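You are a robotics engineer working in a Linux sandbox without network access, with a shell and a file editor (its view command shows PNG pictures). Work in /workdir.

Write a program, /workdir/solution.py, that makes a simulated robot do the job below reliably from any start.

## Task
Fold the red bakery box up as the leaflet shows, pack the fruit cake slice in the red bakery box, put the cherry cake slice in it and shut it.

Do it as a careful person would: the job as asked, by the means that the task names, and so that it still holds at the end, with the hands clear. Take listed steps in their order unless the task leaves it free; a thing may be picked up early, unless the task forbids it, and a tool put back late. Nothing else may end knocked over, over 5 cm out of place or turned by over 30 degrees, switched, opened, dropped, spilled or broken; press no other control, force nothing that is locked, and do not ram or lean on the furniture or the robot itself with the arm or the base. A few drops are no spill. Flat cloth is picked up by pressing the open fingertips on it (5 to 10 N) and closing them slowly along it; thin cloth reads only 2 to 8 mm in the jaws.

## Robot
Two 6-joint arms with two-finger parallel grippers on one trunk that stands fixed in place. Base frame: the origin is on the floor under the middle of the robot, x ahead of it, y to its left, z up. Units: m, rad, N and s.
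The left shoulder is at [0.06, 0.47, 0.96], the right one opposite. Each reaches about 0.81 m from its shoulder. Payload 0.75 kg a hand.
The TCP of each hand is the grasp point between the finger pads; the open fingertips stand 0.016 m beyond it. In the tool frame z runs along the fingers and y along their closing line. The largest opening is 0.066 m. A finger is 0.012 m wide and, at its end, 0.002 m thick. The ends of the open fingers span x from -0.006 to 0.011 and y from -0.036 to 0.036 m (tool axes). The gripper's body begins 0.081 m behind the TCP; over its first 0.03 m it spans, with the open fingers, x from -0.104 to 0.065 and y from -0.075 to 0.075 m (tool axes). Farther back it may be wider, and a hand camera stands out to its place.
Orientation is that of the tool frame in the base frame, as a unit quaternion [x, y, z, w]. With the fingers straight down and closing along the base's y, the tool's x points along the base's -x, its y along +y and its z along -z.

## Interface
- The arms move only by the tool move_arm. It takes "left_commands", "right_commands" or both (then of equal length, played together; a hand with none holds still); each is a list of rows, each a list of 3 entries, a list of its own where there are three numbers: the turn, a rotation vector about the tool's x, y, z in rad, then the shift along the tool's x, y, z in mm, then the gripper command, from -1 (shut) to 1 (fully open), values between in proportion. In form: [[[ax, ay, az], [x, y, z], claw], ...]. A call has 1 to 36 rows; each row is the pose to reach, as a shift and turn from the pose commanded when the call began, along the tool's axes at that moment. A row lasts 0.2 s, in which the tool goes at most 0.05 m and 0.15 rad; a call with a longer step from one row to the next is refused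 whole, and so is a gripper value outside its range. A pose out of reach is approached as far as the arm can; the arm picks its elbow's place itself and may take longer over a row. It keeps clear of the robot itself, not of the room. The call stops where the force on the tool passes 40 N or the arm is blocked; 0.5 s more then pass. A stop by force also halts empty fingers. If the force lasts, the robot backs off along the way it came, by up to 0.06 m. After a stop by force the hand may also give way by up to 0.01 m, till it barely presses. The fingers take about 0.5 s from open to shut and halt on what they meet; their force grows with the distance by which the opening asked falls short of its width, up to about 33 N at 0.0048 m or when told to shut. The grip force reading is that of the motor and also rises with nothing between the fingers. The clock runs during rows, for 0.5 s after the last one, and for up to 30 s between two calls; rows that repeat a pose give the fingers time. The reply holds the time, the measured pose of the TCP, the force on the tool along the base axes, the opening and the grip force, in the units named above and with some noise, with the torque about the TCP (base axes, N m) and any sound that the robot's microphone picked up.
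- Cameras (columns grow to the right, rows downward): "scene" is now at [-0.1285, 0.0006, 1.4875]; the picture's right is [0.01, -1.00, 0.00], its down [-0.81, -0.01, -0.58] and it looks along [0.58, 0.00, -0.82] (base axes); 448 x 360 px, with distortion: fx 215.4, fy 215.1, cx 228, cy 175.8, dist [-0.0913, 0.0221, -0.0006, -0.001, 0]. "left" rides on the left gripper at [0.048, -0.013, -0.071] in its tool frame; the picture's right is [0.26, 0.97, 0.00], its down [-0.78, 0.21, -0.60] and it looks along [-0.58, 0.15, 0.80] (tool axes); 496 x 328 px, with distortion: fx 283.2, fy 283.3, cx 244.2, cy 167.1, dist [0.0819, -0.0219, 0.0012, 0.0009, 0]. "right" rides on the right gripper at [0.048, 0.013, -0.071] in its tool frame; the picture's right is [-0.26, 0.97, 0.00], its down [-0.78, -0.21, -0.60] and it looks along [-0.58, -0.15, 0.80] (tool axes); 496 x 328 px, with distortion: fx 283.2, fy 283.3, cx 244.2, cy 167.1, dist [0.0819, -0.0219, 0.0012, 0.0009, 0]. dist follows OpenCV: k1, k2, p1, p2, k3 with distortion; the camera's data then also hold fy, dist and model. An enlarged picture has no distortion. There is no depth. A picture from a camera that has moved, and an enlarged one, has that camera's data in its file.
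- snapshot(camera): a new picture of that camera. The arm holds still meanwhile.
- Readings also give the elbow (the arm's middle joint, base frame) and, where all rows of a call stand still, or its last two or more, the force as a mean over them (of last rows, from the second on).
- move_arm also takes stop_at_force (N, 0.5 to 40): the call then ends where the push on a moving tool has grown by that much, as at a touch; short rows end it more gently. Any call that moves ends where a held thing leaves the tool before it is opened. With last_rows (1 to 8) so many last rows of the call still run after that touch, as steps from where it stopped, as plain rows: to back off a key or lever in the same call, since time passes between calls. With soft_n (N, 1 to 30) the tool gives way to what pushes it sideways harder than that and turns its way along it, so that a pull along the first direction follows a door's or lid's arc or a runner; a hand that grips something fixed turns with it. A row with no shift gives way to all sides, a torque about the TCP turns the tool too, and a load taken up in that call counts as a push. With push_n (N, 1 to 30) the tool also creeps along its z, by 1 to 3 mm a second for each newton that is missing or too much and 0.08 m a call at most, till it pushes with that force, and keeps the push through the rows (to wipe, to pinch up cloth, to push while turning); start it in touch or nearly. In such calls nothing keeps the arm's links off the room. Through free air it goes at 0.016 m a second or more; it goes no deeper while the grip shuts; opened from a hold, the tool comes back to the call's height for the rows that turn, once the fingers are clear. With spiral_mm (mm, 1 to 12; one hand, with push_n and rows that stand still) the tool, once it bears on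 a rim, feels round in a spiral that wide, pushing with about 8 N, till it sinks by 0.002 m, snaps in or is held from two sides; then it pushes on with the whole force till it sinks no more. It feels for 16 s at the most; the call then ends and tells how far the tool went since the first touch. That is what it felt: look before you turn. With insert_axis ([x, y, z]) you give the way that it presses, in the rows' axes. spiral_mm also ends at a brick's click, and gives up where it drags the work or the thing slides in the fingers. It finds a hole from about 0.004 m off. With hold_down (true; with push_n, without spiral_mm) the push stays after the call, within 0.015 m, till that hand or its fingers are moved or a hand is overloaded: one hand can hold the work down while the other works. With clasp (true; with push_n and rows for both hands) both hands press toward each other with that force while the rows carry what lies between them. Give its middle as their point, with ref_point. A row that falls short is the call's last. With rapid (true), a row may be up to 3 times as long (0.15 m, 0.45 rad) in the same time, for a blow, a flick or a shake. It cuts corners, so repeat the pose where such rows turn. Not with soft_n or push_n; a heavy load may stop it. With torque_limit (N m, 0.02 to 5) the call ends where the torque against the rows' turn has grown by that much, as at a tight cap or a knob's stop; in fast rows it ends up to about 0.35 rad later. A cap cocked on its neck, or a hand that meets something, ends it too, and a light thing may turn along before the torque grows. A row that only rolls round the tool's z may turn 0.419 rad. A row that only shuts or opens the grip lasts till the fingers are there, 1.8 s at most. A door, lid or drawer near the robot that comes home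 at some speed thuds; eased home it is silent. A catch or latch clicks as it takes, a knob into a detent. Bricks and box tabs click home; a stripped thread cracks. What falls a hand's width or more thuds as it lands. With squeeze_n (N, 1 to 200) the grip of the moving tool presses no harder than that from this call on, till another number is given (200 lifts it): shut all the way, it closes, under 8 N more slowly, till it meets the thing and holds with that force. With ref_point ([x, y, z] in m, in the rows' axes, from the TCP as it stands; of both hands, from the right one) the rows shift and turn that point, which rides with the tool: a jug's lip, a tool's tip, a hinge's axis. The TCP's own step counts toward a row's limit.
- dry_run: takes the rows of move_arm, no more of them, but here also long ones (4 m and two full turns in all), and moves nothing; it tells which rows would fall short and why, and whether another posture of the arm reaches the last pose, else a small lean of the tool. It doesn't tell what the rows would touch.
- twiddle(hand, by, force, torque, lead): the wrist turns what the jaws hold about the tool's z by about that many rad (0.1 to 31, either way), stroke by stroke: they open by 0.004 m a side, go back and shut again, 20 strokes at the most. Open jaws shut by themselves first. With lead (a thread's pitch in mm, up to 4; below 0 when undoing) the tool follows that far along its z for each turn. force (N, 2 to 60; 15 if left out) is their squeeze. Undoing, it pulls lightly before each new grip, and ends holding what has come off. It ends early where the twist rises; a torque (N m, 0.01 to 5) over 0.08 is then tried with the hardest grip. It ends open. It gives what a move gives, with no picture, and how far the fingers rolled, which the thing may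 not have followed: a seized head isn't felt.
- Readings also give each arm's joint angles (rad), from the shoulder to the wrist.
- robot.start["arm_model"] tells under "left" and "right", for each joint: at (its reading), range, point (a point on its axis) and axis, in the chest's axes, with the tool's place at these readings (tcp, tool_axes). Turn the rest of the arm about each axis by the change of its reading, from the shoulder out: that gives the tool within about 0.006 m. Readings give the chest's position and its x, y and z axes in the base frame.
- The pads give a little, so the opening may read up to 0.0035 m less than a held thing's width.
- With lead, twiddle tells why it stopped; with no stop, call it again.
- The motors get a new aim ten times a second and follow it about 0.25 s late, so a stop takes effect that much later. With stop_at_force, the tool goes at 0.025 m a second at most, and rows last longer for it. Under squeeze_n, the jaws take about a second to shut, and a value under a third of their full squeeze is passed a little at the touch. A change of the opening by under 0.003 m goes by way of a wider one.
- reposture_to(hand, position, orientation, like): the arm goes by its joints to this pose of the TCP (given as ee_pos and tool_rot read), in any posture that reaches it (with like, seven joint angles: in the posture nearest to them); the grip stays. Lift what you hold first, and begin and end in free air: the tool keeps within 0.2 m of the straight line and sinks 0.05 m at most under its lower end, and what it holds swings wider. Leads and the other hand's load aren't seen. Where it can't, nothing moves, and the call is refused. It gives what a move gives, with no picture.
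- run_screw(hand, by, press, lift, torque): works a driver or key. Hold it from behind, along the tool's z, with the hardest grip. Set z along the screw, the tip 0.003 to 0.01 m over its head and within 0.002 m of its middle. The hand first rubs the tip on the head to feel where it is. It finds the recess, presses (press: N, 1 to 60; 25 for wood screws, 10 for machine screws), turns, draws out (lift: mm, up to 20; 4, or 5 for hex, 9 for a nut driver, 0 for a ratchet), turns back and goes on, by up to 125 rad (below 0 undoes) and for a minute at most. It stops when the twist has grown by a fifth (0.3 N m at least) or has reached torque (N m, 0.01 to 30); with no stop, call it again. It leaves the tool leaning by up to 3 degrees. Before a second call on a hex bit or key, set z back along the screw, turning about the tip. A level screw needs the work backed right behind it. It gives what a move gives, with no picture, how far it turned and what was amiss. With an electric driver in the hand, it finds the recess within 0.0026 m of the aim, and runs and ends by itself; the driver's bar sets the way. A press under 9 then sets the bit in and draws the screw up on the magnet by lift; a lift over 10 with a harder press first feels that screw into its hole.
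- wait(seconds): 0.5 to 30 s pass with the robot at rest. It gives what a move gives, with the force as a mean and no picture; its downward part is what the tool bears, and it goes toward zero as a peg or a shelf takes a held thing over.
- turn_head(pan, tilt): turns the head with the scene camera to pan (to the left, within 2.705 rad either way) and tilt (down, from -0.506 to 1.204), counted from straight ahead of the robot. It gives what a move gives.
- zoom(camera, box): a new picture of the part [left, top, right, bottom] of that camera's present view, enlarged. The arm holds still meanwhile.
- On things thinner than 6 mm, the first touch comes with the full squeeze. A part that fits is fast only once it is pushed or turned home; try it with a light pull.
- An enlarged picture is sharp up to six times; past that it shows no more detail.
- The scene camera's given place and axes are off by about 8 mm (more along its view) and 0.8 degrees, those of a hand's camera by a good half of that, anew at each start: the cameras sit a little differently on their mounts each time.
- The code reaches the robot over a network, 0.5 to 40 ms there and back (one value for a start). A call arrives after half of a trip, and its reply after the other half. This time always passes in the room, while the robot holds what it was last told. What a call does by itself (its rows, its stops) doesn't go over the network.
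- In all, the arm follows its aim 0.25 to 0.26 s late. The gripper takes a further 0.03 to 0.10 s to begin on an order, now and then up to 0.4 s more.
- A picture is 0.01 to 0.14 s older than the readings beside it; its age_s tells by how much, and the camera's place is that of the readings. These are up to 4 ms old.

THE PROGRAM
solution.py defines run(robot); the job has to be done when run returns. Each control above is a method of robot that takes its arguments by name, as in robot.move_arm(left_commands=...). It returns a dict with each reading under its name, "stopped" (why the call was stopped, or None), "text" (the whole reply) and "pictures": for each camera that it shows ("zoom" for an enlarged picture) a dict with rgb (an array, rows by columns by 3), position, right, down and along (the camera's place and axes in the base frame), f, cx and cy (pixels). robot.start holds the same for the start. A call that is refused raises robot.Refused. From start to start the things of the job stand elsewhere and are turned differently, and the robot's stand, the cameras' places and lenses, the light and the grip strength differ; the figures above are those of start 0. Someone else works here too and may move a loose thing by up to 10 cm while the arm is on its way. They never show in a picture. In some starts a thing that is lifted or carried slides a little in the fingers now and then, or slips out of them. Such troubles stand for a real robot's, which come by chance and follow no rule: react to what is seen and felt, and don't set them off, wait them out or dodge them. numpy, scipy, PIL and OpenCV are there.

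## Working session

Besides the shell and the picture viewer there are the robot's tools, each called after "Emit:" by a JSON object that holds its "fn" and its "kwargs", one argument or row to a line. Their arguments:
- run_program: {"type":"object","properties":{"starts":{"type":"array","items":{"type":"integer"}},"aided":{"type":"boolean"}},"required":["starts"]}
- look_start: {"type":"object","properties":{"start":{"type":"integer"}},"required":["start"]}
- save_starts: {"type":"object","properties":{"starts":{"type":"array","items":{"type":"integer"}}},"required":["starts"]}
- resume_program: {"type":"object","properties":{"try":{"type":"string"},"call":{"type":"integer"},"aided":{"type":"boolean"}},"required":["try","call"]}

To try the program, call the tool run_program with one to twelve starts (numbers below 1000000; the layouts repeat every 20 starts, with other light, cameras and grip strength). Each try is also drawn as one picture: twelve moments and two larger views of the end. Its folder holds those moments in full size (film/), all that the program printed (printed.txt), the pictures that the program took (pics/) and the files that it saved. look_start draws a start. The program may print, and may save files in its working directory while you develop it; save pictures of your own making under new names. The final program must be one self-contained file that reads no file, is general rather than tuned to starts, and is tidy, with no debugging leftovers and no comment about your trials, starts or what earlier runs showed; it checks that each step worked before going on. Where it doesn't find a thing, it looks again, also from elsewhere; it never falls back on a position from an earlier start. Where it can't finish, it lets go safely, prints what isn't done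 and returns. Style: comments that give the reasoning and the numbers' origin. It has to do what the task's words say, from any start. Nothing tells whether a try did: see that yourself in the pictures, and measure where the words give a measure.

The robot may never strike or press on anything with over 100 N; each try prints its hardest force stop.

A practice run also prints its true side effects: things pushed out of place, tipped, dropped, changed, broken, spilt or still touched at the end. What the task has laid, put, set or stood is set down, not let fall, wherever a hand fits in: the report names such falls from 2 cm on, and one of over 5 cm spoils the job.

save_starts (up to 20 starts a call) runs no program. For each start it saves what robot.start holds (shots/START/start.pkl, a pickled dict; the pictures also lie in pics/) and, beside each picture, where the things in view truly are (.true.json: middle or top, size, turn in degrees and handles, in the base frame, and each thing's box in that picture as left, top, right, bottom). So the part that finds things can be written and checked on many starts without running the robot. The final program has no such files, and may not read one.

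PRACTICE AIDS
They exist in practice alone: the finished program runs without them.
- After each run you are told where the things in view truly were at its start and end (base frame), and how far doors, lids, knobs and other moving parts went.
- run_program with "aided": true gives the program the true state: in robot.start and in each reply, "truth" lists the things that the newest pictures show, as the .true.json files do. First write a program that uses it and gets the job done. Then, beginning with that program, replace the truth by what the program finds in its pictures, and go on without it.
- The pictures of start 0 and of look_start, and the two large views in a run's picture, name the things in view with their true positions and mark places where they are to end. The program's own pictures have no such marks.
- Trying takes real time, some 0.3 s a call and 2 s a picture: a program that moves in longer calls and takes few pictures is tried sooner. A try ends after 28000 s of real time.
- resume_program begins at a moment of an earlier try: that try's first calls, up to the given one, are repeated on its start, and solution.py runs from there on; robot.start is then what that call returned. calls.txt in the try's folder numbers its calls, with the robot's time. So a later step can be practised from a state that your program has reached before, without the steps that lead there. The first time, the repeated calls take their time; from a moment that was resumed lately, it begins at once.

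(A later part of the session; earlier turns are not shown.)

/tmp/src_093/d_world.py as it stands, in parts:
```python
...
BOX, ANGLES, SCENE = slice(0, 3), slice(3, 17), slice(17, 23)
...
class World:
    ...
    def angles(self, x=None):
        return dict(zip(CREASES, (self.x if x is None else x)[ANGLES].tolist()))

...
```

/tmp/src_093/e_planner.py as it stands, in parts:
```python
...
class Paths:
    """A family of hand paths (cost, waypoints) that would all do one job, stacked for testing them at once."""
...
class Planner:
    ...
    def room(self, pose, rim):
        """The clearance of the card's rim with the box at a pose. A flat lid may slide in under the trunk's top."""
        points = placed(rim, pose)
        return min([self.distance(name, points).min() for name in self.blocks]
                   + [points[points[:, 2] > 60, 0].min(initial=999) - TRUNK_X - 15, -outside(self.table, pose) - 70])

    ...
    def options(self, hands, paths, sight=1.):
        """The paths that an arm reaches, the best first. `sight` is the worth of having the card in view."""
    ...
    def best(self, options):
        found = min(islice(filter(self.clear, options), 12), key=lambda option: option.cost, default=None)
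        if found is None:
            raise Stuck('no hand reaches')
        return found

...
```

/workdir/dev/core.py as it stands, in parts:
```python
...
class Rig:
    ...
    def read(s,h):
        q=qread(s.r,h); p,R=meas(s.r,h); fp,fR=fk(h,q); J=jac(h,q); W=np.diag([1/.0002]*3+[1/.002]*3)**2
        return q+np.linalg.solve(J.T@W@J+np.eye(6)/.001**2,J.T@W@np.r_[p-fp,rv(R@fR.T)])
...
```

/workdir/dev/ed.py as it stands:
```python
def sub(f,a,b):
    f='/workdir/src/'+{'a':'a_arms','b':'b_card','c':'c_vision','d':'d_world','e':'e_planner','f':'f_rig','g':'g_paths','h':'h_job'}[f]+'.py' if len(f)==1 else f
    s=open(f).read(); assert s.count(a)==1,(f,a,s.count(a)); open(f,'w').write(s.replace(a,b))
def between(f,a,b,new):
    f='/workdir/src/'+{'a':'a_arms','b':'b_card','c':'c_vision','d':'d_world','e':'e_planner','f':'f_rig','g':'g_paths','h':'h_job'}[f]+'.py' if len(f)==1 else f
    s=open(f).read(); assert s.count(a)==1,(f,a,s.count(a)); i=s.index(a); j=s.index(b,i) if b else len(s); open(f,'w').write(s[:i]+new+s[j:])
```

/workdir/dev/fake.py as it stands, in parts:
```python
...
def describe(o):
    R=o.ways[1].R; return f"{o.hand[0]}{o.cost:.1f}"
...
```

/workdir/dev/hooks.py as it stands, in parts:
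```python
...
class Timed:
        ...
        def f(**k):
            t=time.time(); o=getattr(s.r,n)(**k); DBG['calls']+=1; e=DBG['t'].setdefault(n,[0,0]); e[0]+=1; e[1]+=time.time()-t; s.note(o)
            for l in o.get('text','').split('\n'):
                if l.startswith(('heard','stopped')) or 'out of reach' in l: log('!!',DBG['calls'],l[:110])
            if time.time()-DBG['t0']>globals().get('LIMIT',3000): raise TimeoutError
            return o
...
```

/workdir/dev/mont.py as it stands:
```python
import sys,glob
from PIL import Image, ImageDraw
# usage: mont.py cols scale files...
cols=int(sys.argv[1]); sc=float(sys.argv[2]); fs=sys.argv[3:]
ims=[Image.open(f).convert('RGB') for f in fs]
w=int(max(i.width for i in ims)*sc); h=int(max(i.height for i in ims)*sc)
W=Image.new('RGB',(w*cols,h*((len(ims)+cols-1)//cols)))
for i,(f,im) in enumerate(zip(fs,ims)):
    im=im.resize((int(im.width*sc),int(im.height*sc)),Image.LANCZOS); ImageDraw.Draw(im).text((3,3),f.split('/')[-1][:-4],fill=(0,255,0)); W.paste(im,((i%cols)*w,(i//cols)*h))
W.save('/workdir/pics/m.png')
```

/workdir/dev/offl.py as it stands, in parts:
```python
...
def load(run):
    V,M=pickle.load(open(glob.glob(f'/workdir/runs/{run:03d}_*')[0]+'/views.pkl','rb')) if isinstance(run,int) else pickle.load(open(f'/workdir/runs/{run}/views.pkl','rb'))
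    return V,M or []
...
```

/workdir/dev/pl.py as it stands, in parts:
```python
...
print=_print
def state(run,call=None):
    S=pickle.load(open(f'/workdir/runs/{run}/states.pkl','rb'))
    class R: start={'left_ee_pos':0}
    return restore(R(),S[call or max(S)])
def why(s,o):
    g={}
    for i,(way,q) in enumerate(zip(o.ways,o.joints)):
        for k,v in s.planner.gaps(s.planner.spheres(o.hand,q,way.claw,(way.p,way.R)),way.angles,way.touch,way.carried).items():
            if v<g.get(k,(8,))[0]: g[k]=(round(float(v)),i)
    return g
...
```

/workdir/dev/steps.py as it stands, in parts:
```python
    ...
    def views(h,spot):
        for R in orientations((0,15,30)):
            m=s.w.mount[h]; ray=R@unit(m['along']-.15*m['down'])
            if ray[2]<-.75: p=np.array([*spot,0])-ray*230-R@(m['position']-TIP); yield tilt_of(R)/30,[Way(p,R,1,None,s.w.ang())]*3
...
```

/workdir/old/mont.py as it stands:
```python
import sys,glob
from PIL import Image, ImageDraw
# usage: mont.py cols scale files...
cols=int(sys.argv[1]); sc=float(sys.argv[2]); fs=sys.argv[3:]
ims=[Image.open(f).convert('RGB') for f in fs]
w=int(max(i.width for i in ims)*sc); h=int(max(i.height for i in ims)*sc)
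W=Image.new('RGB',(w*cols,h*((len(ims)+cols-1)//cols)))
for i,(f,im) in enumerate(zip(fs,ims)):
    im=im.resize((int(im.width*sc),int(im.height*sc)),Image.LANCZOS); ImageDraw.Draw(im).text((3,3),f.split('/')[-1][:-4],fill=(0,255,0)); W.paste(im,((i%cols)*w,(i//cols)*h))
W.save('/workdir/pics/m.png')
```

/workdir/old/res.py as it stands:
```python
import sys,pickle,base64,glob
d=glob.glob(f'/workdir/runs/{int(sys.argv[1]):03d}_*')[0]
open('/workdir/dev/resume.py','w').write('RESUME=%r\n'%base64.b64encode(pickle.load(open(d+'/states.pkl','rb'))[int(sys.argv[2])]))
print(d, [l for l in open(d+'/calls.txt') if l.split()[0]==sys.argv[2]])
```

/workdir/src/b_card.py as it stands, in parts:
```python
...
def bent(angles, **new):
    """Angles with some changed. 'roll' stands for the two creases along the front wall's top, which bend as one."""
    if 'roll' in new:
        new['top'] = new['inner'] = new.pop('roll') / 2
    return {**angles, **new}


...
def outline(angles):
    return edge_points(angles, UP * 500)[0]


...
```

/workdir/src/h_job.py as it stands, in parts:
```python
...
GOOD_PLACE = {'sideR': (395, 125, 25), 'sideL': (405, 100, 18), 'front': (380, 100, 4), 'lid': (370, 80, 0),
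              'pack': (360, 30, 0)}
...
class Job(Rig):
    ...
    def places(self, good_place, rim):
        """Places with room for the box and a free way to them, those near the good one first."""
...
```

View /workdir/pics/m.png

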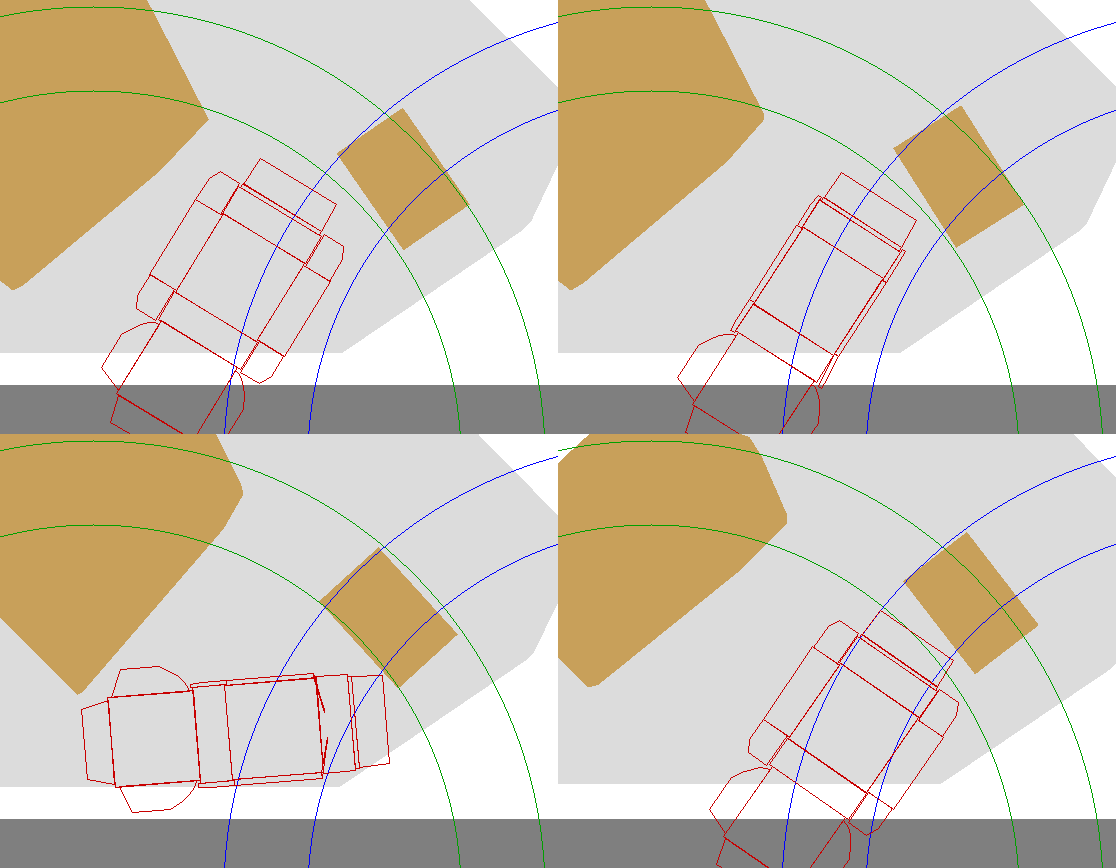

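```bash
cd /workdir; sed -n 75,208p src/g_paths.py; for s in 22 23 25 26 29 31 38; do echo "--- $s"; sed -n '/== folding front earL/,/== raising the front/p' runs/096_start$s/log.txt | grep -E "plan|measured|>>" | cut -c1-100 | head -9; done
```

```text
# The free edge by which a flat panel is lifted, and the direction from there to its crease.
FREE_EDGE = {'sideR': ((127.8, 0), (-1, 0, 0)), 'sideL': ((-127.8, 0), (1, 0, 0)), 'inner': ((0, -181.2), (0, 1, 0))}


def edge_height(angles, name):
    return on_panel(angles, name, *FREE_EDGE[name][0], -CARD / 2)[2]


def edge_tool(d, lean, slant, flip):
    """Jaws that close along d and point `lean` towards it, and the direction from the rear finger to the other."""
    ahead = d * np.cos(rad(lean)) + UP * np.sin(rad(lean))
    return tool_frame(d * np.sin(rad(lean)) - UP * np.cos(rad(lean)), ahead * flip) @ ry(rad(slant)), ahead


def pry_paths(angles, name):
    """No finger gets under flat card. So one fingertip pins the card just beyond the crease, the other's rubber pad
    is squeezed against the cut edge, and the hand leans over the pin: friction carries the edge up."""
    xy, d = map(np.array, FREE_EDGE[name])
    touch, span = ('table',) + family(name), 58
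    for along, slant, flip, most in product((0, -14, 14), (0, -8, 8), (1, -1), (24, 20)):
        pin = np.r_[xy + d[:2] * span + np.abs(d[1::-1]) * along, CARD]

        def way(lean, slack, up=0., push=0.):
            (R, ahead), width = edge_tool(d, lean, slant, flip), span + slack
            up += 5 * abs(R[2, 0]) + max(0, ahead[2] * width - CARD)
            return Way(pin - ahead * width / 2 + UP * up, R, claw_for(width if slack else 40), angles, touch,
                       (d * .2 * (not slack) - UP) * push)

        yield abs(slant) / 10 + abs(along) / 50 + (24 - most) / 8, (
            [way(6, 7, 60), way(6, 7, 10), way(6, 7, 0, 3), way(6, 7, 0, 16), way(-1, 7, 0, 18)]
            + [way(-lean, 0, 0, 15) for lean in (1, most / 2, most)] + [way(-most, 2, 7), way(8 - most, 2, 55)])


def wedges(angles, name):
    """The rear finger of the open jaws goes under a raised edge like a wedge.

    Yields a cost, the waypoints that get it there, a function that makes further ones, and the hand's stance."""
    xy, d = map(np.array, FREE_EDGE[name])
    touch = ('table',) + family('front' if name == 'inner' else name)
    for along, lean, slant, flip in product((0, -16, 16), (40, 32, 24), (0, -10, 10, -20, 20), (1, -1)):
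        R, ahead = edge_tool(d, lean, slant, flip)

        def way(state, depth=12, width=50, push=0., back=0., up=0.):
            Q = frames(state)[name][0]
            p = on_panel(state, name, *(xy + np.abs(d[1::-1]) * along), -CARD / 2)
            p = p + depth * min(Q @ d, np.cross(np.cross(UP, d), ahead), key=lambda down: down @ Q[:, 2]) - d * back
            force = Q[:, 2] * push
            if p[2] < 2 and not up:  # under a low edge the tip slides on the table
                force = (d * (not back) - UP) * 3
            p[2] = max(p[2], 1.3 + 5 * abs(R[2, 0])) + up
            return Way(p + ahead * width / 2, R, claw_for(width), state, touch, force)

        yield ((40 - lean) / 30 + abs(slant) / 20 + abs(along) / 50,
               [way(angles, back=16, up=up) for up in (60, 12, 0)] + [way(angles)], way, (along, lean, slant, flip))


def side_paths(angles, name):
    """A side is swept over as far as its ears allow, which is 140 degrees."""
    for cost, ways, way, _ in wedges(angles, name):
        rest = bent(angles, **{name: 84})
        yield cost, ways + [way(bent(angles, **{name: max(a, angles[name])}), 12, width, push) for a, width, push in (
            (25, 50, 3), (45, 50, 4), (70, 46, 4), (100, 38, 4), (120, 30, 4), (137, 30, 5), (120, 30, 2), (100, 36, 0)
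        )] + [way(rest, 14, 40, 0, *clear) for clear in ((0, 0), (10, 0), (25, 45))]


def lift_paths(angles):
    """The front is twice as long as a side, so a fingertip pushed against its cut edge lifts it by friction alone."""
    for cost, ways, way, _ in wedges(angles, 'inner'):
        raised = bent(angles, front=27)
        yield cost, (ways + [way(state, push=1.5) for state in between_states(angles, raised, 4)[1:]]
                     + [way(raised, back=25, up=up) for up in (0, 30)])


def front_paths(angles):
    """The front wall gets its top crease and is stood up.

    Its tabs only reach the floor if the outer of the two creases along its top has been bent square, and once the
    wall stands the ears are in the way of that. So the jaws first slide over the half raised wall, and press it
    back on to the table by a fingertip next to that crease, with the inner layer upright between them."""
    for cost, ways, way, (along, lean, slant, flip) in wedges(angles, 'inner'):
        def press(share, last=0., beyond=7., width=14., push=8.):
            front, (R, ahead) = (88 - lean) * share, edge_tool(np.array([0, 1, 0]), lean * share - last, slant, flip)
            state = bent(angles, front=front, top=(90 + last) * (1 - share) if width < 20 else 48)
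            p = on_panel(state, 'front', along, -125.2 + beyond, CARD / 2 + 5 * abs(R[2, 0]))
            return Way(p - ahead * width / 2, R, claw_for(width) if width > CARD else -1, state, ways[0].touch,
                       -UP * push * (1 - share))

        creased, more = angles, []
        if angle_of(angles, 'roll') < 35:
            creased, raised = bent(angles, front=8, top=50, inner=3), bent(angles, front=88 - lean)
            more = ([way(bent(angles, front=max(a, angles['front'])), push=1.5) for a in (16, 34)]
                    + [way(raised, depth, width, 1.5) for depth, width in ((12, 50), (20, 16), (62, 14))]
                    + [press(share) for share in (.75, .5, .25, 0)] + [press(0, last, 1.5, CARD) for last in (0, 5)]
                    + [press(0, 0, 5, 50, 0), way(creased, 30, back=12)])
        # The push goes in far from the edge, where the fingertip can't slide off as the crease gives.
        yield cost, ways + more + [
            way(bent(creased, front=max(a, creased['front']), top=top, inner=3), 30, push=push)
            for a, top, push in ((20, 58, 2), (42, 66, 3), (65, 66, 3), (86, 66, 3), (68, 58, 1))] + [
            way(bent(creased, front=47), 30, 50, 0, *clear) for clear in ((0, 0), (14, 0), (28, 55))]


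def ear_paths(angles, name):
    """A fingertip pushes an upright ear round, far past square, and comes back with it."""
    xy = np.sign(PANELS[name].outline[1]) * [108, 109]
    states, rest = between_states(angles, bent(angles, **{name: 138}), 7), bent(angles, **{name: 70})
    for R in orientations((0, 12, 22, 30, 37, 44)):
        first, last = [inward(state, name) @ R[:, 2] for state in (states[0], states[-1])]
        if first > -.8 and last > -.45:
            yield 2 * max(0, .2 - last) + tilt_of(R) / 40, (
                [pushing(angles, name, xy, R, 18, 60), pushing(angles, name, xy, R, 16)]
                + [pushing(state, name, xy, R) for state in states]
                + [pushing(rest, name, xy, R, 8), pushing(rest, name, xy, R, 12, 55)])


def roll_paths(angles):
    """One finger rolls the inner layer over and down. The other one backs the front wall from outside, but only
    at the end: a pad that bears on the wall sticks there, and keeps the hand from sinking."""
    roll, front = angle_of(angles, 'roll'), angles['front']
    for x, slant, flip in product((-35, 35), range(-30, 31, 10), (1, -1)):
        def way(front, roll, lean, width=None, back=0., up=0., push=0., gap=0.):
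            state, R = bent(angles, front=front, roll=roll), upright_tool(flip, lean, slant)
            ahead, leading = R[:, 1] * flip, on_panel(state, 'inner', x, -167, -CARD / 2) + [0, -back, up]
            width = (leading[1] + 75.5 + gap) / ahead[1] if width is None else width
            return Way(leading - ahead * width / 2, R, claw_for(width), state, ('table',) + FRONT_WALL, -UP * push)

        yield 1.2 + abs(slant) / 30, [
            way(front, roll, 20, 64, 22, 58), way(front, roll, 20, 64, *((18, 0) if front + roll < 120 else (0, 18))),
            way(75, roll + 12, 20, 64, 1), way(90, max(75, roll + 18), 20, 64, push=2),
            way(90, max(100, roll + 20), 20, 60, push=5), way(90, 125, 20, push=7, gap=7),
            way(90, 145, 20, push=7, gap=4), way(90, 160, 19, push=6, gap=1), way(90, 180, -6, push=6),
            way(90, 180, 0, 30, -10), way(90, 180, 0, 30, -10, 50)]


--- 22
#255 plan r0.5/g25/az90t40[0,-170,17] l0.0/g30/az0t0[0,0,3] 15s
#285 t389 measured front 0(0) top 0(1) inner 1(1) [323. 178.   4.] 
#285 plan r0.7/g25/az90t32[0,-170,15] l0.0/g30/az0t0[0,0,3] 0s
#306 t412 measured front 0(1) top -0(-0) inner 0(0) [324. 178.   5.] front=1 top=-0 inner=0
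#306 plan r0.9/g23/az90t40[0,-170,17] l0.0/g30/az0t0[0,0,3] 0s
#327 t435 measured front 2(2) top 5(7) inner 5(4) [326. 178.   5.] front=2 top=7 inner=4
>> raising the front wall: there is no place for the box at which the hands reach it
#330 t435 measured sideR 81(82) [326. 178.   5.] 
#332 t435 measured sideL 79(80) [326. 178.   5.] 
--- 23
#185 plan r0.8/g17/az90t40[0,-170,17] l0.0/g31/az0t0[0,0,3] 0s
#206 t248 measured front -1(0) top 7(7) inner 7(6) [349. 157.  -1.] top=7 inner=6
#206 plan r1.2/g13/az90t40[16,-169,18] l0.8/g22/az-120t12[0,30,4] 27s
>> raising the front wall: stopped in row 6 (right hand): the force on the tool passed its limit at 
#233 t285 measured sideR 82(82) [330. 101.  10.] 
#235 t285 measured sideL 80(81) [330. 101.  10.] 
#237 t285 measured feR 78(80) [330. 101.  10.] 
#239 t285 measured feL 77(78) [330. 101.  10.] 
#243 t285 measured front 0(0) top 6(7) inner 7(6) [330. 101.  10.] 
--- 25
#155 plan r0.5/g23/az90t40[0,-170,17] l0.0/g29/az0t0[0,0,3] 0s
#176 t213 measured front 2(3) top 0(0) inner 1(0) [344. 112.   5.] front=3 top=0 inner=0
#176 plan r1.1/g12/az90t40[0,-170,17] l0.7/g23/az-150t12[0,30,4] 22s
!! 186 stopped in row 26 (right hand): the held thing left the tool; the commanded pose is now the m
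#204 t263 measured front 42(43) top 29(52) inner 29(1) [345. 112.   6.] feR=79 feL=80 front=43 top=5
--- 26
#164 plan r0.4/g34/az90t40[0,-170,17] l0.0/g30/az0t0[0,0,3] 0s
#185 t225 measured front -0(0) top 5(6) inner 5(3) [361. 148.   5.] front=0 top=6 inner=3
#185 plan r0.9/g12/az90t40[0,-170,17] l0.7/g25/az-150t12[0,30,4] 35s
#219 t280 measured front 46(44) top 30(51) inner 30(5) [351.  96.  11.] feR=79 feL=79 front=44 top=5
--- 29
#186 plan r0.6/g36/az90t40[0,-170,17] l0.0/g30/az0t0[0,0,3] 0s
#202 t233 measured front -1(-0) top 4(5) inner 4(2) [361. 111.   4.] front=-0 top=5 inner=2
#202 plan r1.7/g12/az90t40[-16,-170,17] l0.7/g28/az-120t12[0,30,4] 3s
#225 t268 measured front 44(45) top 30(51) inner 29(4) [363. 111.   4.] feR=80 feL=78 front=45 top=5
--- 31
#215 plan r1.8/g14/az108t33[16,-170,15] l0.0/g36/az0t0[0,0,3] 0s
>> raising the front wall: stopped in row 5 (right hand): the force on the tool passed its limit at 
#233 t291 measured sideR 81(82) [362.  99. -14.] 
#235 t291 measured sideL 80(79) [362.  99. -14.] 
#237 t291 measured feR 80(80) [362.  99. -14.] 
#239 t291 measured feL 80(82) [362.  99. -14.] 
#243 t291 measured front -1(0) top 1(-0) inner 0(-0) [362.  99. -14.] 
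#244 plan r1.3/g19/az105t41[0,-170,18] l0.0/g36/az0t0[0,0,3] 0s
#265 t315 measured front -1(0) top 7(5) inner 8(10) [364. 100. -14.] top=5 inner=10
--- 38
#187 plan r0.5/g14/az90t40[0,-170,17] l0.0/g29/az0t0[0,0,3] 0s
#208 t260 measured front 0(0) top 4(6) inner 4(2) [351. 128.   5.] front=0 top=6 inner=2
#208 plan r1.3/g12/az90t40[0,-170,17] l0.7/g25/az-150t12[0,30,4] 7s
#233 t304 measured front 47(46) top 29(51) inner 28(4) [352. 127.   5.] feR=79 feL=80 front=46 top=5
```

```bash
cd /workdir; cat > /tmp/e.py <<'EOF'
exec(open('/workdir/dev/ed.py').read())
sub('g',"product((0, -16, 16), (40, 32, 24), (0, -10, 10, -20, 20), (1, -1))","product((0, -25, 25, -50, 50), (40, 32, 24), range(-20, 21, 10), (1, -1))")
sub('g',"(40 - lean) / 30 + abs(slant) / 20 + abs(along) / 50,","(40 - lean) / 30 + abs(slant) / 20 + abs(along) / 100,")
EOF
python /tmp/e.py; cat > /tmp/t.py <<'EOF'
exec(open('/workdir/dev/pl.py').read())
import time
for run,call in (('096_start22',306),('096_start21',280)):
    s=state(run,call); a=bent(s.world.angles(),front=0,top=6,inner=3); pl=s.planner; here=s.world.pose
    F=[Paths(f(a)) for f in (lift_paths,front_paths)]
    rim=np.vstack([outline(a)[::2]])
    print(run,here*[1,1,57.3])
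    for pose in list(islice(s.places(GOOD_PLACE['front'],rim),12)):
        s.world.x[BOX]=pose; out=[]
        for P in F:
            O=pl.options(['right'],P)
            try: out.append(describe(pl.best(O)))
            except Stuck: out.append(f'{len(O)} {why(s,O[0]) if O else ""}')
        print((pose*[1,1,57.3]).round(),round(pl.room(pose,rim)),*out)
    s.world.x[BOX]=here
EOF
python /tmp/t.py
```

```text
096_start22 [324.4 177.8   4.7]
[320. 130. -14.] 15 83 {'table edge': (-49, 2)} 79 {'table edge': (-51, 2)}
[320. 150.  -8.] 11 r1.9/g15/az108t33[50,-169,15] r5.5/g4/az67t26[50,-169,12]
[320. 180.   4.] 12 r0.6/g24/az90t40[0,-170,17] 18 {'trunk': (1, 14), 'table edge': (-18, 2), 'front earL': (4, 8)}
[320. 190.  16.] 11 r0.9/g20/az90t40[-50,-170,17] r3.0/g11/az75t41[-50,-170,18]
[340. 210.  16.] 13 r1.6/g17/az90t24[-50,-169,11] r5.2/g8/az60t44[-50,-170,19]
[320. 190.  28.] 12 r3.5/g11/az60t44[-50,-170,19] r4.6/g5/az60t44[-50,-170,19]
[320. 210.  10.] 13 r0.6/g20/az90t40[-25,-170,17] 2 {'trunk': (-30, 3), 'front earL': (4, 8)}
[340. 210.  28.] 13 31 {'board': (-12, 2)} 3 {'board': (-9, 2)}
[320. 210.  22.] 18 r1.6/g13/az90t24[-50,-169,11] r4.2/g8/az60t44[-50,-170,19]
[350. 230.  22.] 12 r2.1/g13/az67t26[-50,-169,12] 0 
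[330. 200.  40.] 19 14 {'board': (-15, 2)} 3 {'board': (-15, 2)}
[320. 230.  16.] 16 r0.8/g14/az90t32[0,-169,15] 0 
096_start21 [347.5 208.5   9.5]
[330. 120. -14.] 19 65 {'table edge': (-44, 2)} 65 {'table edge': (-44, 2), 'inner': (5, 9)}
[330. 150.  -8.] 15 r1.5/g23/az105t41[50,-170,18] r4.0/g11/az90t32[50,-169,15]
[330. 170.  -2.] 12 r1.2/g29/az105t41[25,-170,18] r5.4/g3/az67t26[0,-169,12]
[320. 170.  10.] 12 r0.4/g26/az90t40[0,-170,17] r2.6/g12/az90t40[-25,-170,17]
[340. 180.  16.] 10 r0.9/g30/az90t40[-50,-170,17] r2.4/g12/az75t41[-50,-170,18]
[350. 190.   4.] 14 r0.9/g16/az90t32[0,-169,15] r5.7/g5/az48t31[-50,-169,13]
[360. 190.  22.] 11 r4.9/g6/az60t44[-50,-170,19] r5.4/g3/az60t44[-50,-170,19]
[320. 170.  22.] 15 r0.9/g28/az90t40[-50,-170,17] r2.1/g12/az90t40[-50,-170,17]
[320. 190.   4.] 18 r0.8/g32/az90t40[0,-170,17] 9 {'trunk': (1, 14), 'table edge': (-10, 2), 'front earL': (5, 8)}
[340. 180.  28.] 16 r4.4/g3/az75t41[-50,-170,18] r5.0/g4/az60t44[-50,-170,19]
[370. 210.  16.] 17 r3.4/g14/az48t31[-50,-169,13] r5.6/g8/az60t44[-50,-170,19]
[350. 210.  10.] 16 r0.9/g26/az90t40[-50,-170,17] r6.4/g5/az48t31[-50,-169,13]
```

```bash
cd /workdir; cat dev/res.py; for s in 25 31; do echo "--- $s"; sed -n '/== raising the front/,$p' runs/096_start$s/log.txt | grep -vE "measured (side|fe)|^>>" | cut -c1-150 | head -14; done; sed -n 218,226p runs/096_start25/calls.txt; echo; sed -n '/== folding the flap/,$p' runs/096_start29/log.txt | grep -vE "measured|^>>" | cut -c1-170 | head -16
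```

```text
import sys,pickle,base64,glob
d=glob.glob('/workdir/runs/'+sys.argv[1]+'*')[0]
open('/workdir/dev/resume.py','w').write('RESUME=%r\n'%base64.b64encode(pickle.load(open(d+'/states.pkl','rb'))[int(sys.argv[2])]))
print(d, [l for l in open(d+'/calls.txt') if l.split()[0]==sys.argv[2]])
--- 25
== raising the front wall #204 t263 real 335
#204 plan r2.1/g27/az63t22[-35,-88,68] l0.8/g24/az-90t12[36,36,3] 0s
!! 225 heard: click, click
!! 225 stopped in row 7 (right hand): the force on the tool passed its limit at 40 N (the readings are from after the
#242 plan r1.8/g24/az63t22[-35,-79,45] l0.8/g18/az-90t12[36,36,3] 0s
!! 261 stopped in row 7 (right hand): the force on the tool passed its limit at 40 N (the readings are from after the
#278 plan r1.9/g24/az63t22[-35,-79,41] l0.8/g18/az-90t12[36,36,3] 0s
!! 297 stopped in row 7 (right hand): the force on the tool passed its limit at 40 N (the readings are from after the
#314 plan r1.9/g24/az63t22[-35,-79,43] l0.8/g18/az-90t12[36,36,3] 0s
!! 333 stopped in row 7 (right hand): the force on the tool passed its limit at 40 N (the readings are from after the
#350 plan r1.8/g24/az63t22[-35,-79,43] l0.8/g18/az-90t12[36,36,3] 0s
!! 371 stopped in row 7 (right hand): the force on the tool passed its limit at 40 N (the readings are from after the
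STUCK stopped in row 7 (right hand): the force on the tool passed its limit at 40 N (the readings are from after the stop); the commanded pose is now 
END 546 427.4 {'move_arm': (196, 329), 'snapshot': (72, 41), 'zoom': (99, 48), 'wait': (9, 41), 'reposture_to': (12, 10)} 
--- 31
== raising the front wall #296 t366 real 454
#306 moved l0.4/g33/az0t0[76,0,27] [360.  90.   4.] [356.  88.   4.]  <r 355 78 z2 4 t0>
#296 plan r1.7/g30/az90t20[-35,-86,66] l0.9/g17/az-120t12[36,36,4] 14s
!! 325 stopped in row 1 (right hand): the held thing left the tool; the commanded pose is now the measured one
#343 t424 measured front 48(52) top 90(49) inner 90(61) [358.  88.   4.] sideR=83 sideL=82 feR=82 feL=83 front=52 top=49 inner=61
#343 plan r1.7/g32/az90t20[-35,-108,6] l0.9/g16/az-120t12[36,36,4] 0s
#373 t462 measured front 50(52) top 55(45) inner 55(65) [359.  88.   4.] top=45 inner=65
#373 plan r1.6/g32/az90t20[-35,-79,36] l-0.8/g17/az-120t12[36,36,4] 0s
!! 406 stopped in row 4 (right hand): the force on the tool passed its limit at 40 N (the readings are from after the
#422 t520 measured front 45(49) top 45(23) inner 49(74) [357.  84.   3.] 
#423 plan r1.6/g30/az90t20[-35,-79,46] l0.9/g24/az-120t12[36,36,4] 0s
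!! 463 stopped in row 4 (right hand): the force on the tool passed its limit at 40 N (the readings are from after the
#480 plan r1.7/g29/az90t20[-35,-81,55] l0.9/g24/az-120t12[36,36,4] 0s
STUCK stopped in row 4 (right hand): the force on the tool passed its limit at 40 N (the readings are from after the stop); the commanded pose is now 
218 279.2 s move_arm
219 280.1 s move_arm
220 281.5 s move_arm
221 282.8 s move_arm
222 284.0 s move_arm
223 285.4 s move_arm
224 286.9 s move_arm
225 289.1 s move_arm
226 289.8 s reposture_to

== folding the flap #369 t491 real 665
#374 cherry [617. -58. -68.] 10 
#375 fruit [ 536. -100.  -60.] 10 
#384 moved l0.3/g22/az0t0[-76,0,27] [360.  30.  -2.] [363.  32.  -1.]  <r 358 26 z1 -2 t0>
#375 plan r1.4/g15/az95t13[176,-128,19] 11s
#406 cherry [617. -58. -67.] 10 
#407 fruit [536. -98. -58.] 10 
#407 plan r1.6/g15/az98t13[177,-124,19] 0s
#429 cherry [617. -58. -67.] 10 
#448 cherry [617. -58. -67.] 10 
#467 cherry [617. -58. -67.] 10 
#486 cherry [617. -58. -67.] 10 
STUCK the fruit cake slice is not in view
END 789 606.1 {'move_arm': (218, 466), 'snapshot': (118, 68), 'zoom': (141, 68), 'wait': (17, 78), 'reposture_to': (8, 6)} 
```

```bash
cd /workdir; sed -n '/#244 plan/,/#343 plan/p' runs/096_start31/log.txt | cut -c1-170; sed -n 306,343p runs/096_start31/calls.txt | awk '{printf "%s:%s:%s ",$1,$2,substr($4,1,1)}'; echo; for s in 23 26 29 38; do sed -n '/== folding front earL/,/== locking/p' runs/096_start$s/log.txt | grep -A9 "wait.*w2\|wait.*w1\|wait.*w3\|wait.*w0" | tail -9| cut -c1-150; echo; done
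```

```text
#244 plan r1.3/g19/az105t41[0,-170,18] l0.0/g36/az0t0[0,0,3] 0s
#256 wait top=20 inner=28 r[   4 -141   59] F[ 0 -6 -6] w50.7
#265 t315 measured front -1(0) top 7(5) inner 8(10) [364. 100. -14.] top=5 inner=10
#274 moved l0.5/g33/az0t0[76,0,27] [330. 130.   4.] [329. 130.   4.]  <r 328 120 z2 4 t0>
#265 plan r1.4/g13/az90t40[-16,-169,19] l0.7/g27/az-120t12[0,30,4] 26s
#287 wait top=84 inner=16 r[ -16 -126    3] F[ -6 -13   9] w2.4
#290 wait feR=95 feL=98 front=78 top=68 r[-16 -36  81] F[ -6 -12   4] w50.0
#296 t366 measured front 40(41) top 31(46) inner 31(13) [330. 131.   4.] feR=81 feL=82 front=41 top=46 inner=13
== raising the front wall #296 t366 real 454
#306 moved l0.4/g33/az0t0[76,0,27] [360.  90.   4.] [356.  88.   4.]  <r 355 78 z2 4 t0>
#296 plan r1.7/g30/az90t20[-35,-86,66] l0.9/g17/az-120t12[36,36,4] 14s
!! 325 stopped in row 1 (right hand): the held thing left the tool; the commanded pose is now the measured one
#339 t421 measured sideR 79(88) sideL 77(88) feR 82(90) feL 78(90) front 87(90) top 48(70) inner 47(108) [358.  89.   4.] sideR=88 sideL=88 feR=90 feL=90 front=90 top=70 
#343 t424 measured front 48(52) top 90(49) inner 90(61) [358.  88.   4.] sideR=83 sideL=82 feR=82 feL=83 front=52 top=49 inner=61
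#343 plan r1.7/g32/az90t20[-35,-108,6] l0.9/g16/az-120t12[36,36,4] 0s
306:380.0:s 307:385.7:m 308:385.7:z 309:385.8:s 310:385.9:s 311:387.1:m 312:388.1:m 313:388.1:s 314:389.3:m 315:392.5:m 316:393.9:m 317:394.9:m 318:396.3:m 319:397.2:m 320:398.0:m 321:398.9:m 322:401.0:m 323:402.3:m 324:403.5:m 325:405.1:m 326:405.9:r 327:406.6:r 328:407.4:m 329:408.3:m 330:410.2:m 331:412.2:m 332:414.1:m 333:414.9:m 334:416.2:m 335:416.2:s 336:416.2:z 337:421.4:m 338:421.4:z 339:421.5:z 340:423.7:m 341:423.7:s 342:423.7:z 343:423.8:z 
#257 wait top=89 inner=9 r[ -15 -126    3] F[ -5 -11   7] w2.0
#260 wait feR=96 feL=100 front=71 top=81 inner=13 r[-17 -36  80] F[-4 -9  5] w50.2
#269 t325 measured front 36(37) top 31(50) inner 31(8) [331.  99.  10.] feR=81 feL=78 front=37 top=50 inner=8
== raising the front wall #269 t325 real 405
#269 plan r1.8/g16/az90t20[-35,-86,65] l0.9/g17/az-120t12[36,36,4] 0s
!! 284 stopped in row 1 (right hand): the held thing left the tool; the commanded pose is now the measured one
#304 t368 measured sideL 79(89) feR 79(90) feL 77(90) front 87(90) top 47(76) inner 47(102) [331.  99.   9.] sideR=89 sideL=89 feR=90 feL=90 front=90 
#307 t368 measured front 91(90) [332.  99.   9.] 
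== locking the front wall #307 t368 real 463

#207 wait top=90 inner=7 r[   0 -126    3] F[ -9 -16   9] w2.3
#210 wait feR=108 feL=105 front=84 top=74 r[ -2 -36  79] F[ -8 -12   5] w50.2
#219 t280 measured front 46(44) top 30(51) inner 30(5) [351.  96.  11.] feR=79 feL=79 front=44 top=51 <r 343 92 z1 10 t0>
== raising the front wall #219 t280 real 370
#219 plan r1.7/g32/az90t20[-35,-88,67] l0.9/g18/az-120t12[36,36,4] 0s
!! 236 stopped in row 1 (right hand): the held thing left the tool; the commanded pose is now the measured one
!! 237 heard: click, click
#249 t317 measured front 90(90) [353.  95.  11.] sideR=89 sideL=89 feR=90 feL=90 front=90 top=80 inner=99
== locking the front wall #249 t317 real 414

#216 wait top=91 inner=6 r[ -15 -126    3] F[ -8 -15   9] w2.3
#219 wait feR=105 feL=105 front=84 top=72 r[-16 -36  79] F[ -7 -13   4] w49.5
#225 t268 measured front 44(45) top 30(51) inner 29(4) [363. 111.   4.] feR=80 feL=78 front=45 top=51
== raising the front wall #225 t268 real 348
#225 plan r2.3/g14/az63t22[-35,-88,67] l0.4/g31/az0t0[76,25,27] 0s
!! 246 stopped in row 1 (right hand): the held thing left the tool; the commanded pose is now the measured one
!! 251 heard: click, click
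#259 t313 measured front 89(90) [361. 109.   3.] sideR=92 sideL=89 feR=90 feL=90 front=90 top=79 inner=100 <r 357 105 z1 3 t0>
== locking the front wall #259 t313 real 399

#221 wait top=91 inner=6 r[  -1 -126    3] F[ -9 -15  10] w2.1
#224 wait feR=110 feL=109 front=87 top=72 r[ -2 -37  77] F[ -9 -13   4] w49.7
#233 t304 measured front 47(46) top 29(51) inner 28(4) [352. 127.   5.] feR=79 feL=80 front=46 top=51 <r 344 129 z1 5 t0>
== raising the front wall #233 t304 real 368
#242 moved l0.4/g31/az0t0[76,0,27] [380. 100.   4.] [378.  99.   4.]  <r 370 101 z1 4 t0>
#233 plan r2.1/g22/az63t22[-35,-88,68] l0.4/g31/az0t0[76,25,27] 12s
!! 262 heard: click, click
#270 t352 measured front 90(90) [375.  98.   4.] sideR=91 sideL=89 feR=90 feL=90 front=90 top=79 inner=100 <r 367 101 z1 4 t0>
== locking the front wall #270 t352 real 424
```

```bash
cd /workdir; grep -c heard runs/096_*/log.txt; sed -n '/== raising the front/,/== folding back earL/p' runs/096_start23/log.txt | cut -c1-190 | tail -9; grep -h "heard" runs/0[6-9]*/log.txt | cut -d' ' -f3- | sort | uniq -c; grep -n -i "wall top\|inner wall" runs/096_start23/printed.txt | head -3; python - <<'EOF'
import pickle
for s in (23,26,29,38):
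    V,M=pickle.load(open(f'/workdir/runs/096_start{s}/views.pkl','rb'))
    print(s,[(m[0],round(m[-1].get('top',0),1),round(m[-1].get('inner',0),1),round(m[-1].get('front',0),1)) for m in M if m[-1].get('front',0)>80][::3])
EOF
```

```text
runs/096_start21/log.txt:0
runs/096_start22/log.txt:0
runs/096_start23/log.txt:1
runs/096_start25/log.txt:1
runs/096_start26/log.txt:1
runs/096_start29/log.txt:1
runs/096_start31/log.txt:0
runs/096_start38/log.txt:1
#307 plan l0.9/g20/az0t0[88,109,33] r0.6/g20/az0t0[-50,-71,29] 0s
#319 wait sideR=92 beR=144 l[42 52 34] F[-7  8  4] w0.2
#323 t388 measured beR 84(84) [332.  98.  10.] beR=84
== folding back earR #323 t388 real 489
#333 moved l0.3/g33/az0t0[76,0,27] [370.  80.  -2.] [371.  80.  -1.]  <r 363 79 z2 -1 t0>
#323 plan l1.4/g26/az-120t37[-104,109,32] r0.3/g35/az0t0[-12,-71,29] 21s
#345 wait beL=137 top=79 l[-47  44  35] F[-4  6  4] w0.2
#349 t424 measured beL 78(79) [370.  79.  -2.] beL=79
== folding back earL #349 t424 real 537
     11 heard: click, click
23 [(304, 76.5, 102.5, 89.6), (349, 79.1, 101.4, 90.1), (396, 79.2, 101.2, 89.9), (429, 79.3, 101.1, 90.0)]
26 [(249, 80.0, 99.1, 89.5), (291, 80.7, 98.4, 89.5), (335, 81.7, 98.8, 90.0), (369, 81.8, 98.7, 89.9)]
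29 [(259, 79.2, 99.9, 89.6), (300, 75.2, 103.7, 89.7), (335, 76.5, 103.9, 89.7), (369, 77.0, 103.4, 89.7), (402, 76.8, 102.2, 89.6), (425, 76.8, 102.2, 89.6), (444, 76.8, 102.2, 89.6), (463, 76.8, 102.2, 89.6), (482, 76.8, 102.2, 89.6), (501, 76.8, 102.2, 89.6)]
38 [(270, 79.2, 99.8, 89.5), (310, 79.1, 100.0, 89.6), (345, 80.2, 100.2, 90.0), (379, 80.6, 99.9, 90.0)]
```

```bash
cd /workdir; sed -n 386,414p runs/096_start29/calls.txt | awk '{printf "%s:%s:%s ",$1,$2,substr($4,1,1)}'; echo; grep -n "def best_angles" -A32 src/c_vision.py; cd runs/096_start29; ls pics/*.png | tail -22 | xargs -n1 basename | tr '\n' ' '; python ../../dev/mont.py 3 0.9 $(ls pics/*zoom.png | tail -3) $(ls pics/*right.png | tail -1) $(ls pics/*left.png | tail -1) $(ls pics/*scene.png | tail -1)
```

```text
386:513.9:z 387:514.0:s 388:515.4:m 389:517.1:m 390:518.5:m 391:519.2:r 392:519.9:r 393:520.8:m 394:522.4:m 395:525.7:m 396:525.7:z 397:525.9:z 398:525.9:z 399:527.2:z 400:527.2:z 401:527.9:z 402:527.9:z 403:528.6:s 404:528.6:z 405:528.8:s 406:528.8:z 407:529.0:z 408:532.7:m 409:532.7:z 410:532.8:s 411:534.2:m 412:536.3:m 413:539.4:m 414:540.1:r 
189:def best_angles(cameras, before, expected, creases):
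190-    """The angles of these creases that fit the pictures best."""
191-    silhouettes = [Silhouette(camera, expected, creases) for camera in cameras]
192-    # Where the pictures don't tell, a bias keeps an angle at what was expected; a stronger one if it was left alone.
193-    bias = {c: 3 if abs(angle_of(before, c) - angle_of(expected, c)) > 3 else 15 for c in creases}
194-
195-    def merit(angles):
196-        return (sum(silhouette.score(angles) for silhouette in silhouettes)
197-                - sum(bias[c] * abs(angle_of(angles, c) - angle_of(expected, c)) for c in creases))
198-
199-    best = expected
200-    # Creases in a row can make up for each other, so neighbours are searched together: widely, then finely.
201-    groups = list(zip(creases, creases[1:])) or [creases]
202-    for wide, group in product((True, False), groups):
203-        ticks = [np.arange(0, ANGLE_RANGE.get(c, 96) + 1, 8) if wide else angle_of(best, c) + np.arange(-6, 7, 2)
204-                 for c in group]
205-        best = max([best] + [bent(best, **dict(zip(group, values))) for values in product(*ticks)], key=merit)
206-    return best
207-
208-
209-class TopView:
210-    """A picture redrawn as seen from above, true to scale at one height, with its colours sorted.
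211-
212-    Columns run along the base's x and rows along its y. Colours are taken relative to the grey table, which
213-    removes exposure and colour cast. `hue` is about 0.06 on the card, 0.33 on the fruit cake, 0.54 on the board
214-    and 0.8 on the cherry cake."""
215-
216-    def __init__(self, camera, low, high, scale, z=0.):
217-        self.low, self.scale, self.z = np.array(low, float), scale, z
218-        self.eye = (camera['position'] - UP * TABLE) * 1000
219-        self.xy = np.stack(np.meshgrid(*[np.arange(a, b, scale) for a, b in zip(low, high)]), -1)
220-        points = np.dstack([self.xy / 1000, np.full(self.xy.shape[:2], TABLE + z / 1000)])
221-        rgb = sample(smooth(camera['rgb'], .6), project(camera, points), 0) + 1
513_zoom.png 514_zoom.png 515_zoom.png 516_zoom.png 517_zoom.png 518_zoom.png 519_scene.png 520_zoom.png 521_scene.png 522_zoom.png 523_zoom.png 524_zoom.png 526_right.png 528_left.png 531_zoom.png 532_zoom.png 533_zoom.png 534_zoom.png 535_zoom.png 536_zoom.png 537_zoom.png 538_scene.png 
```

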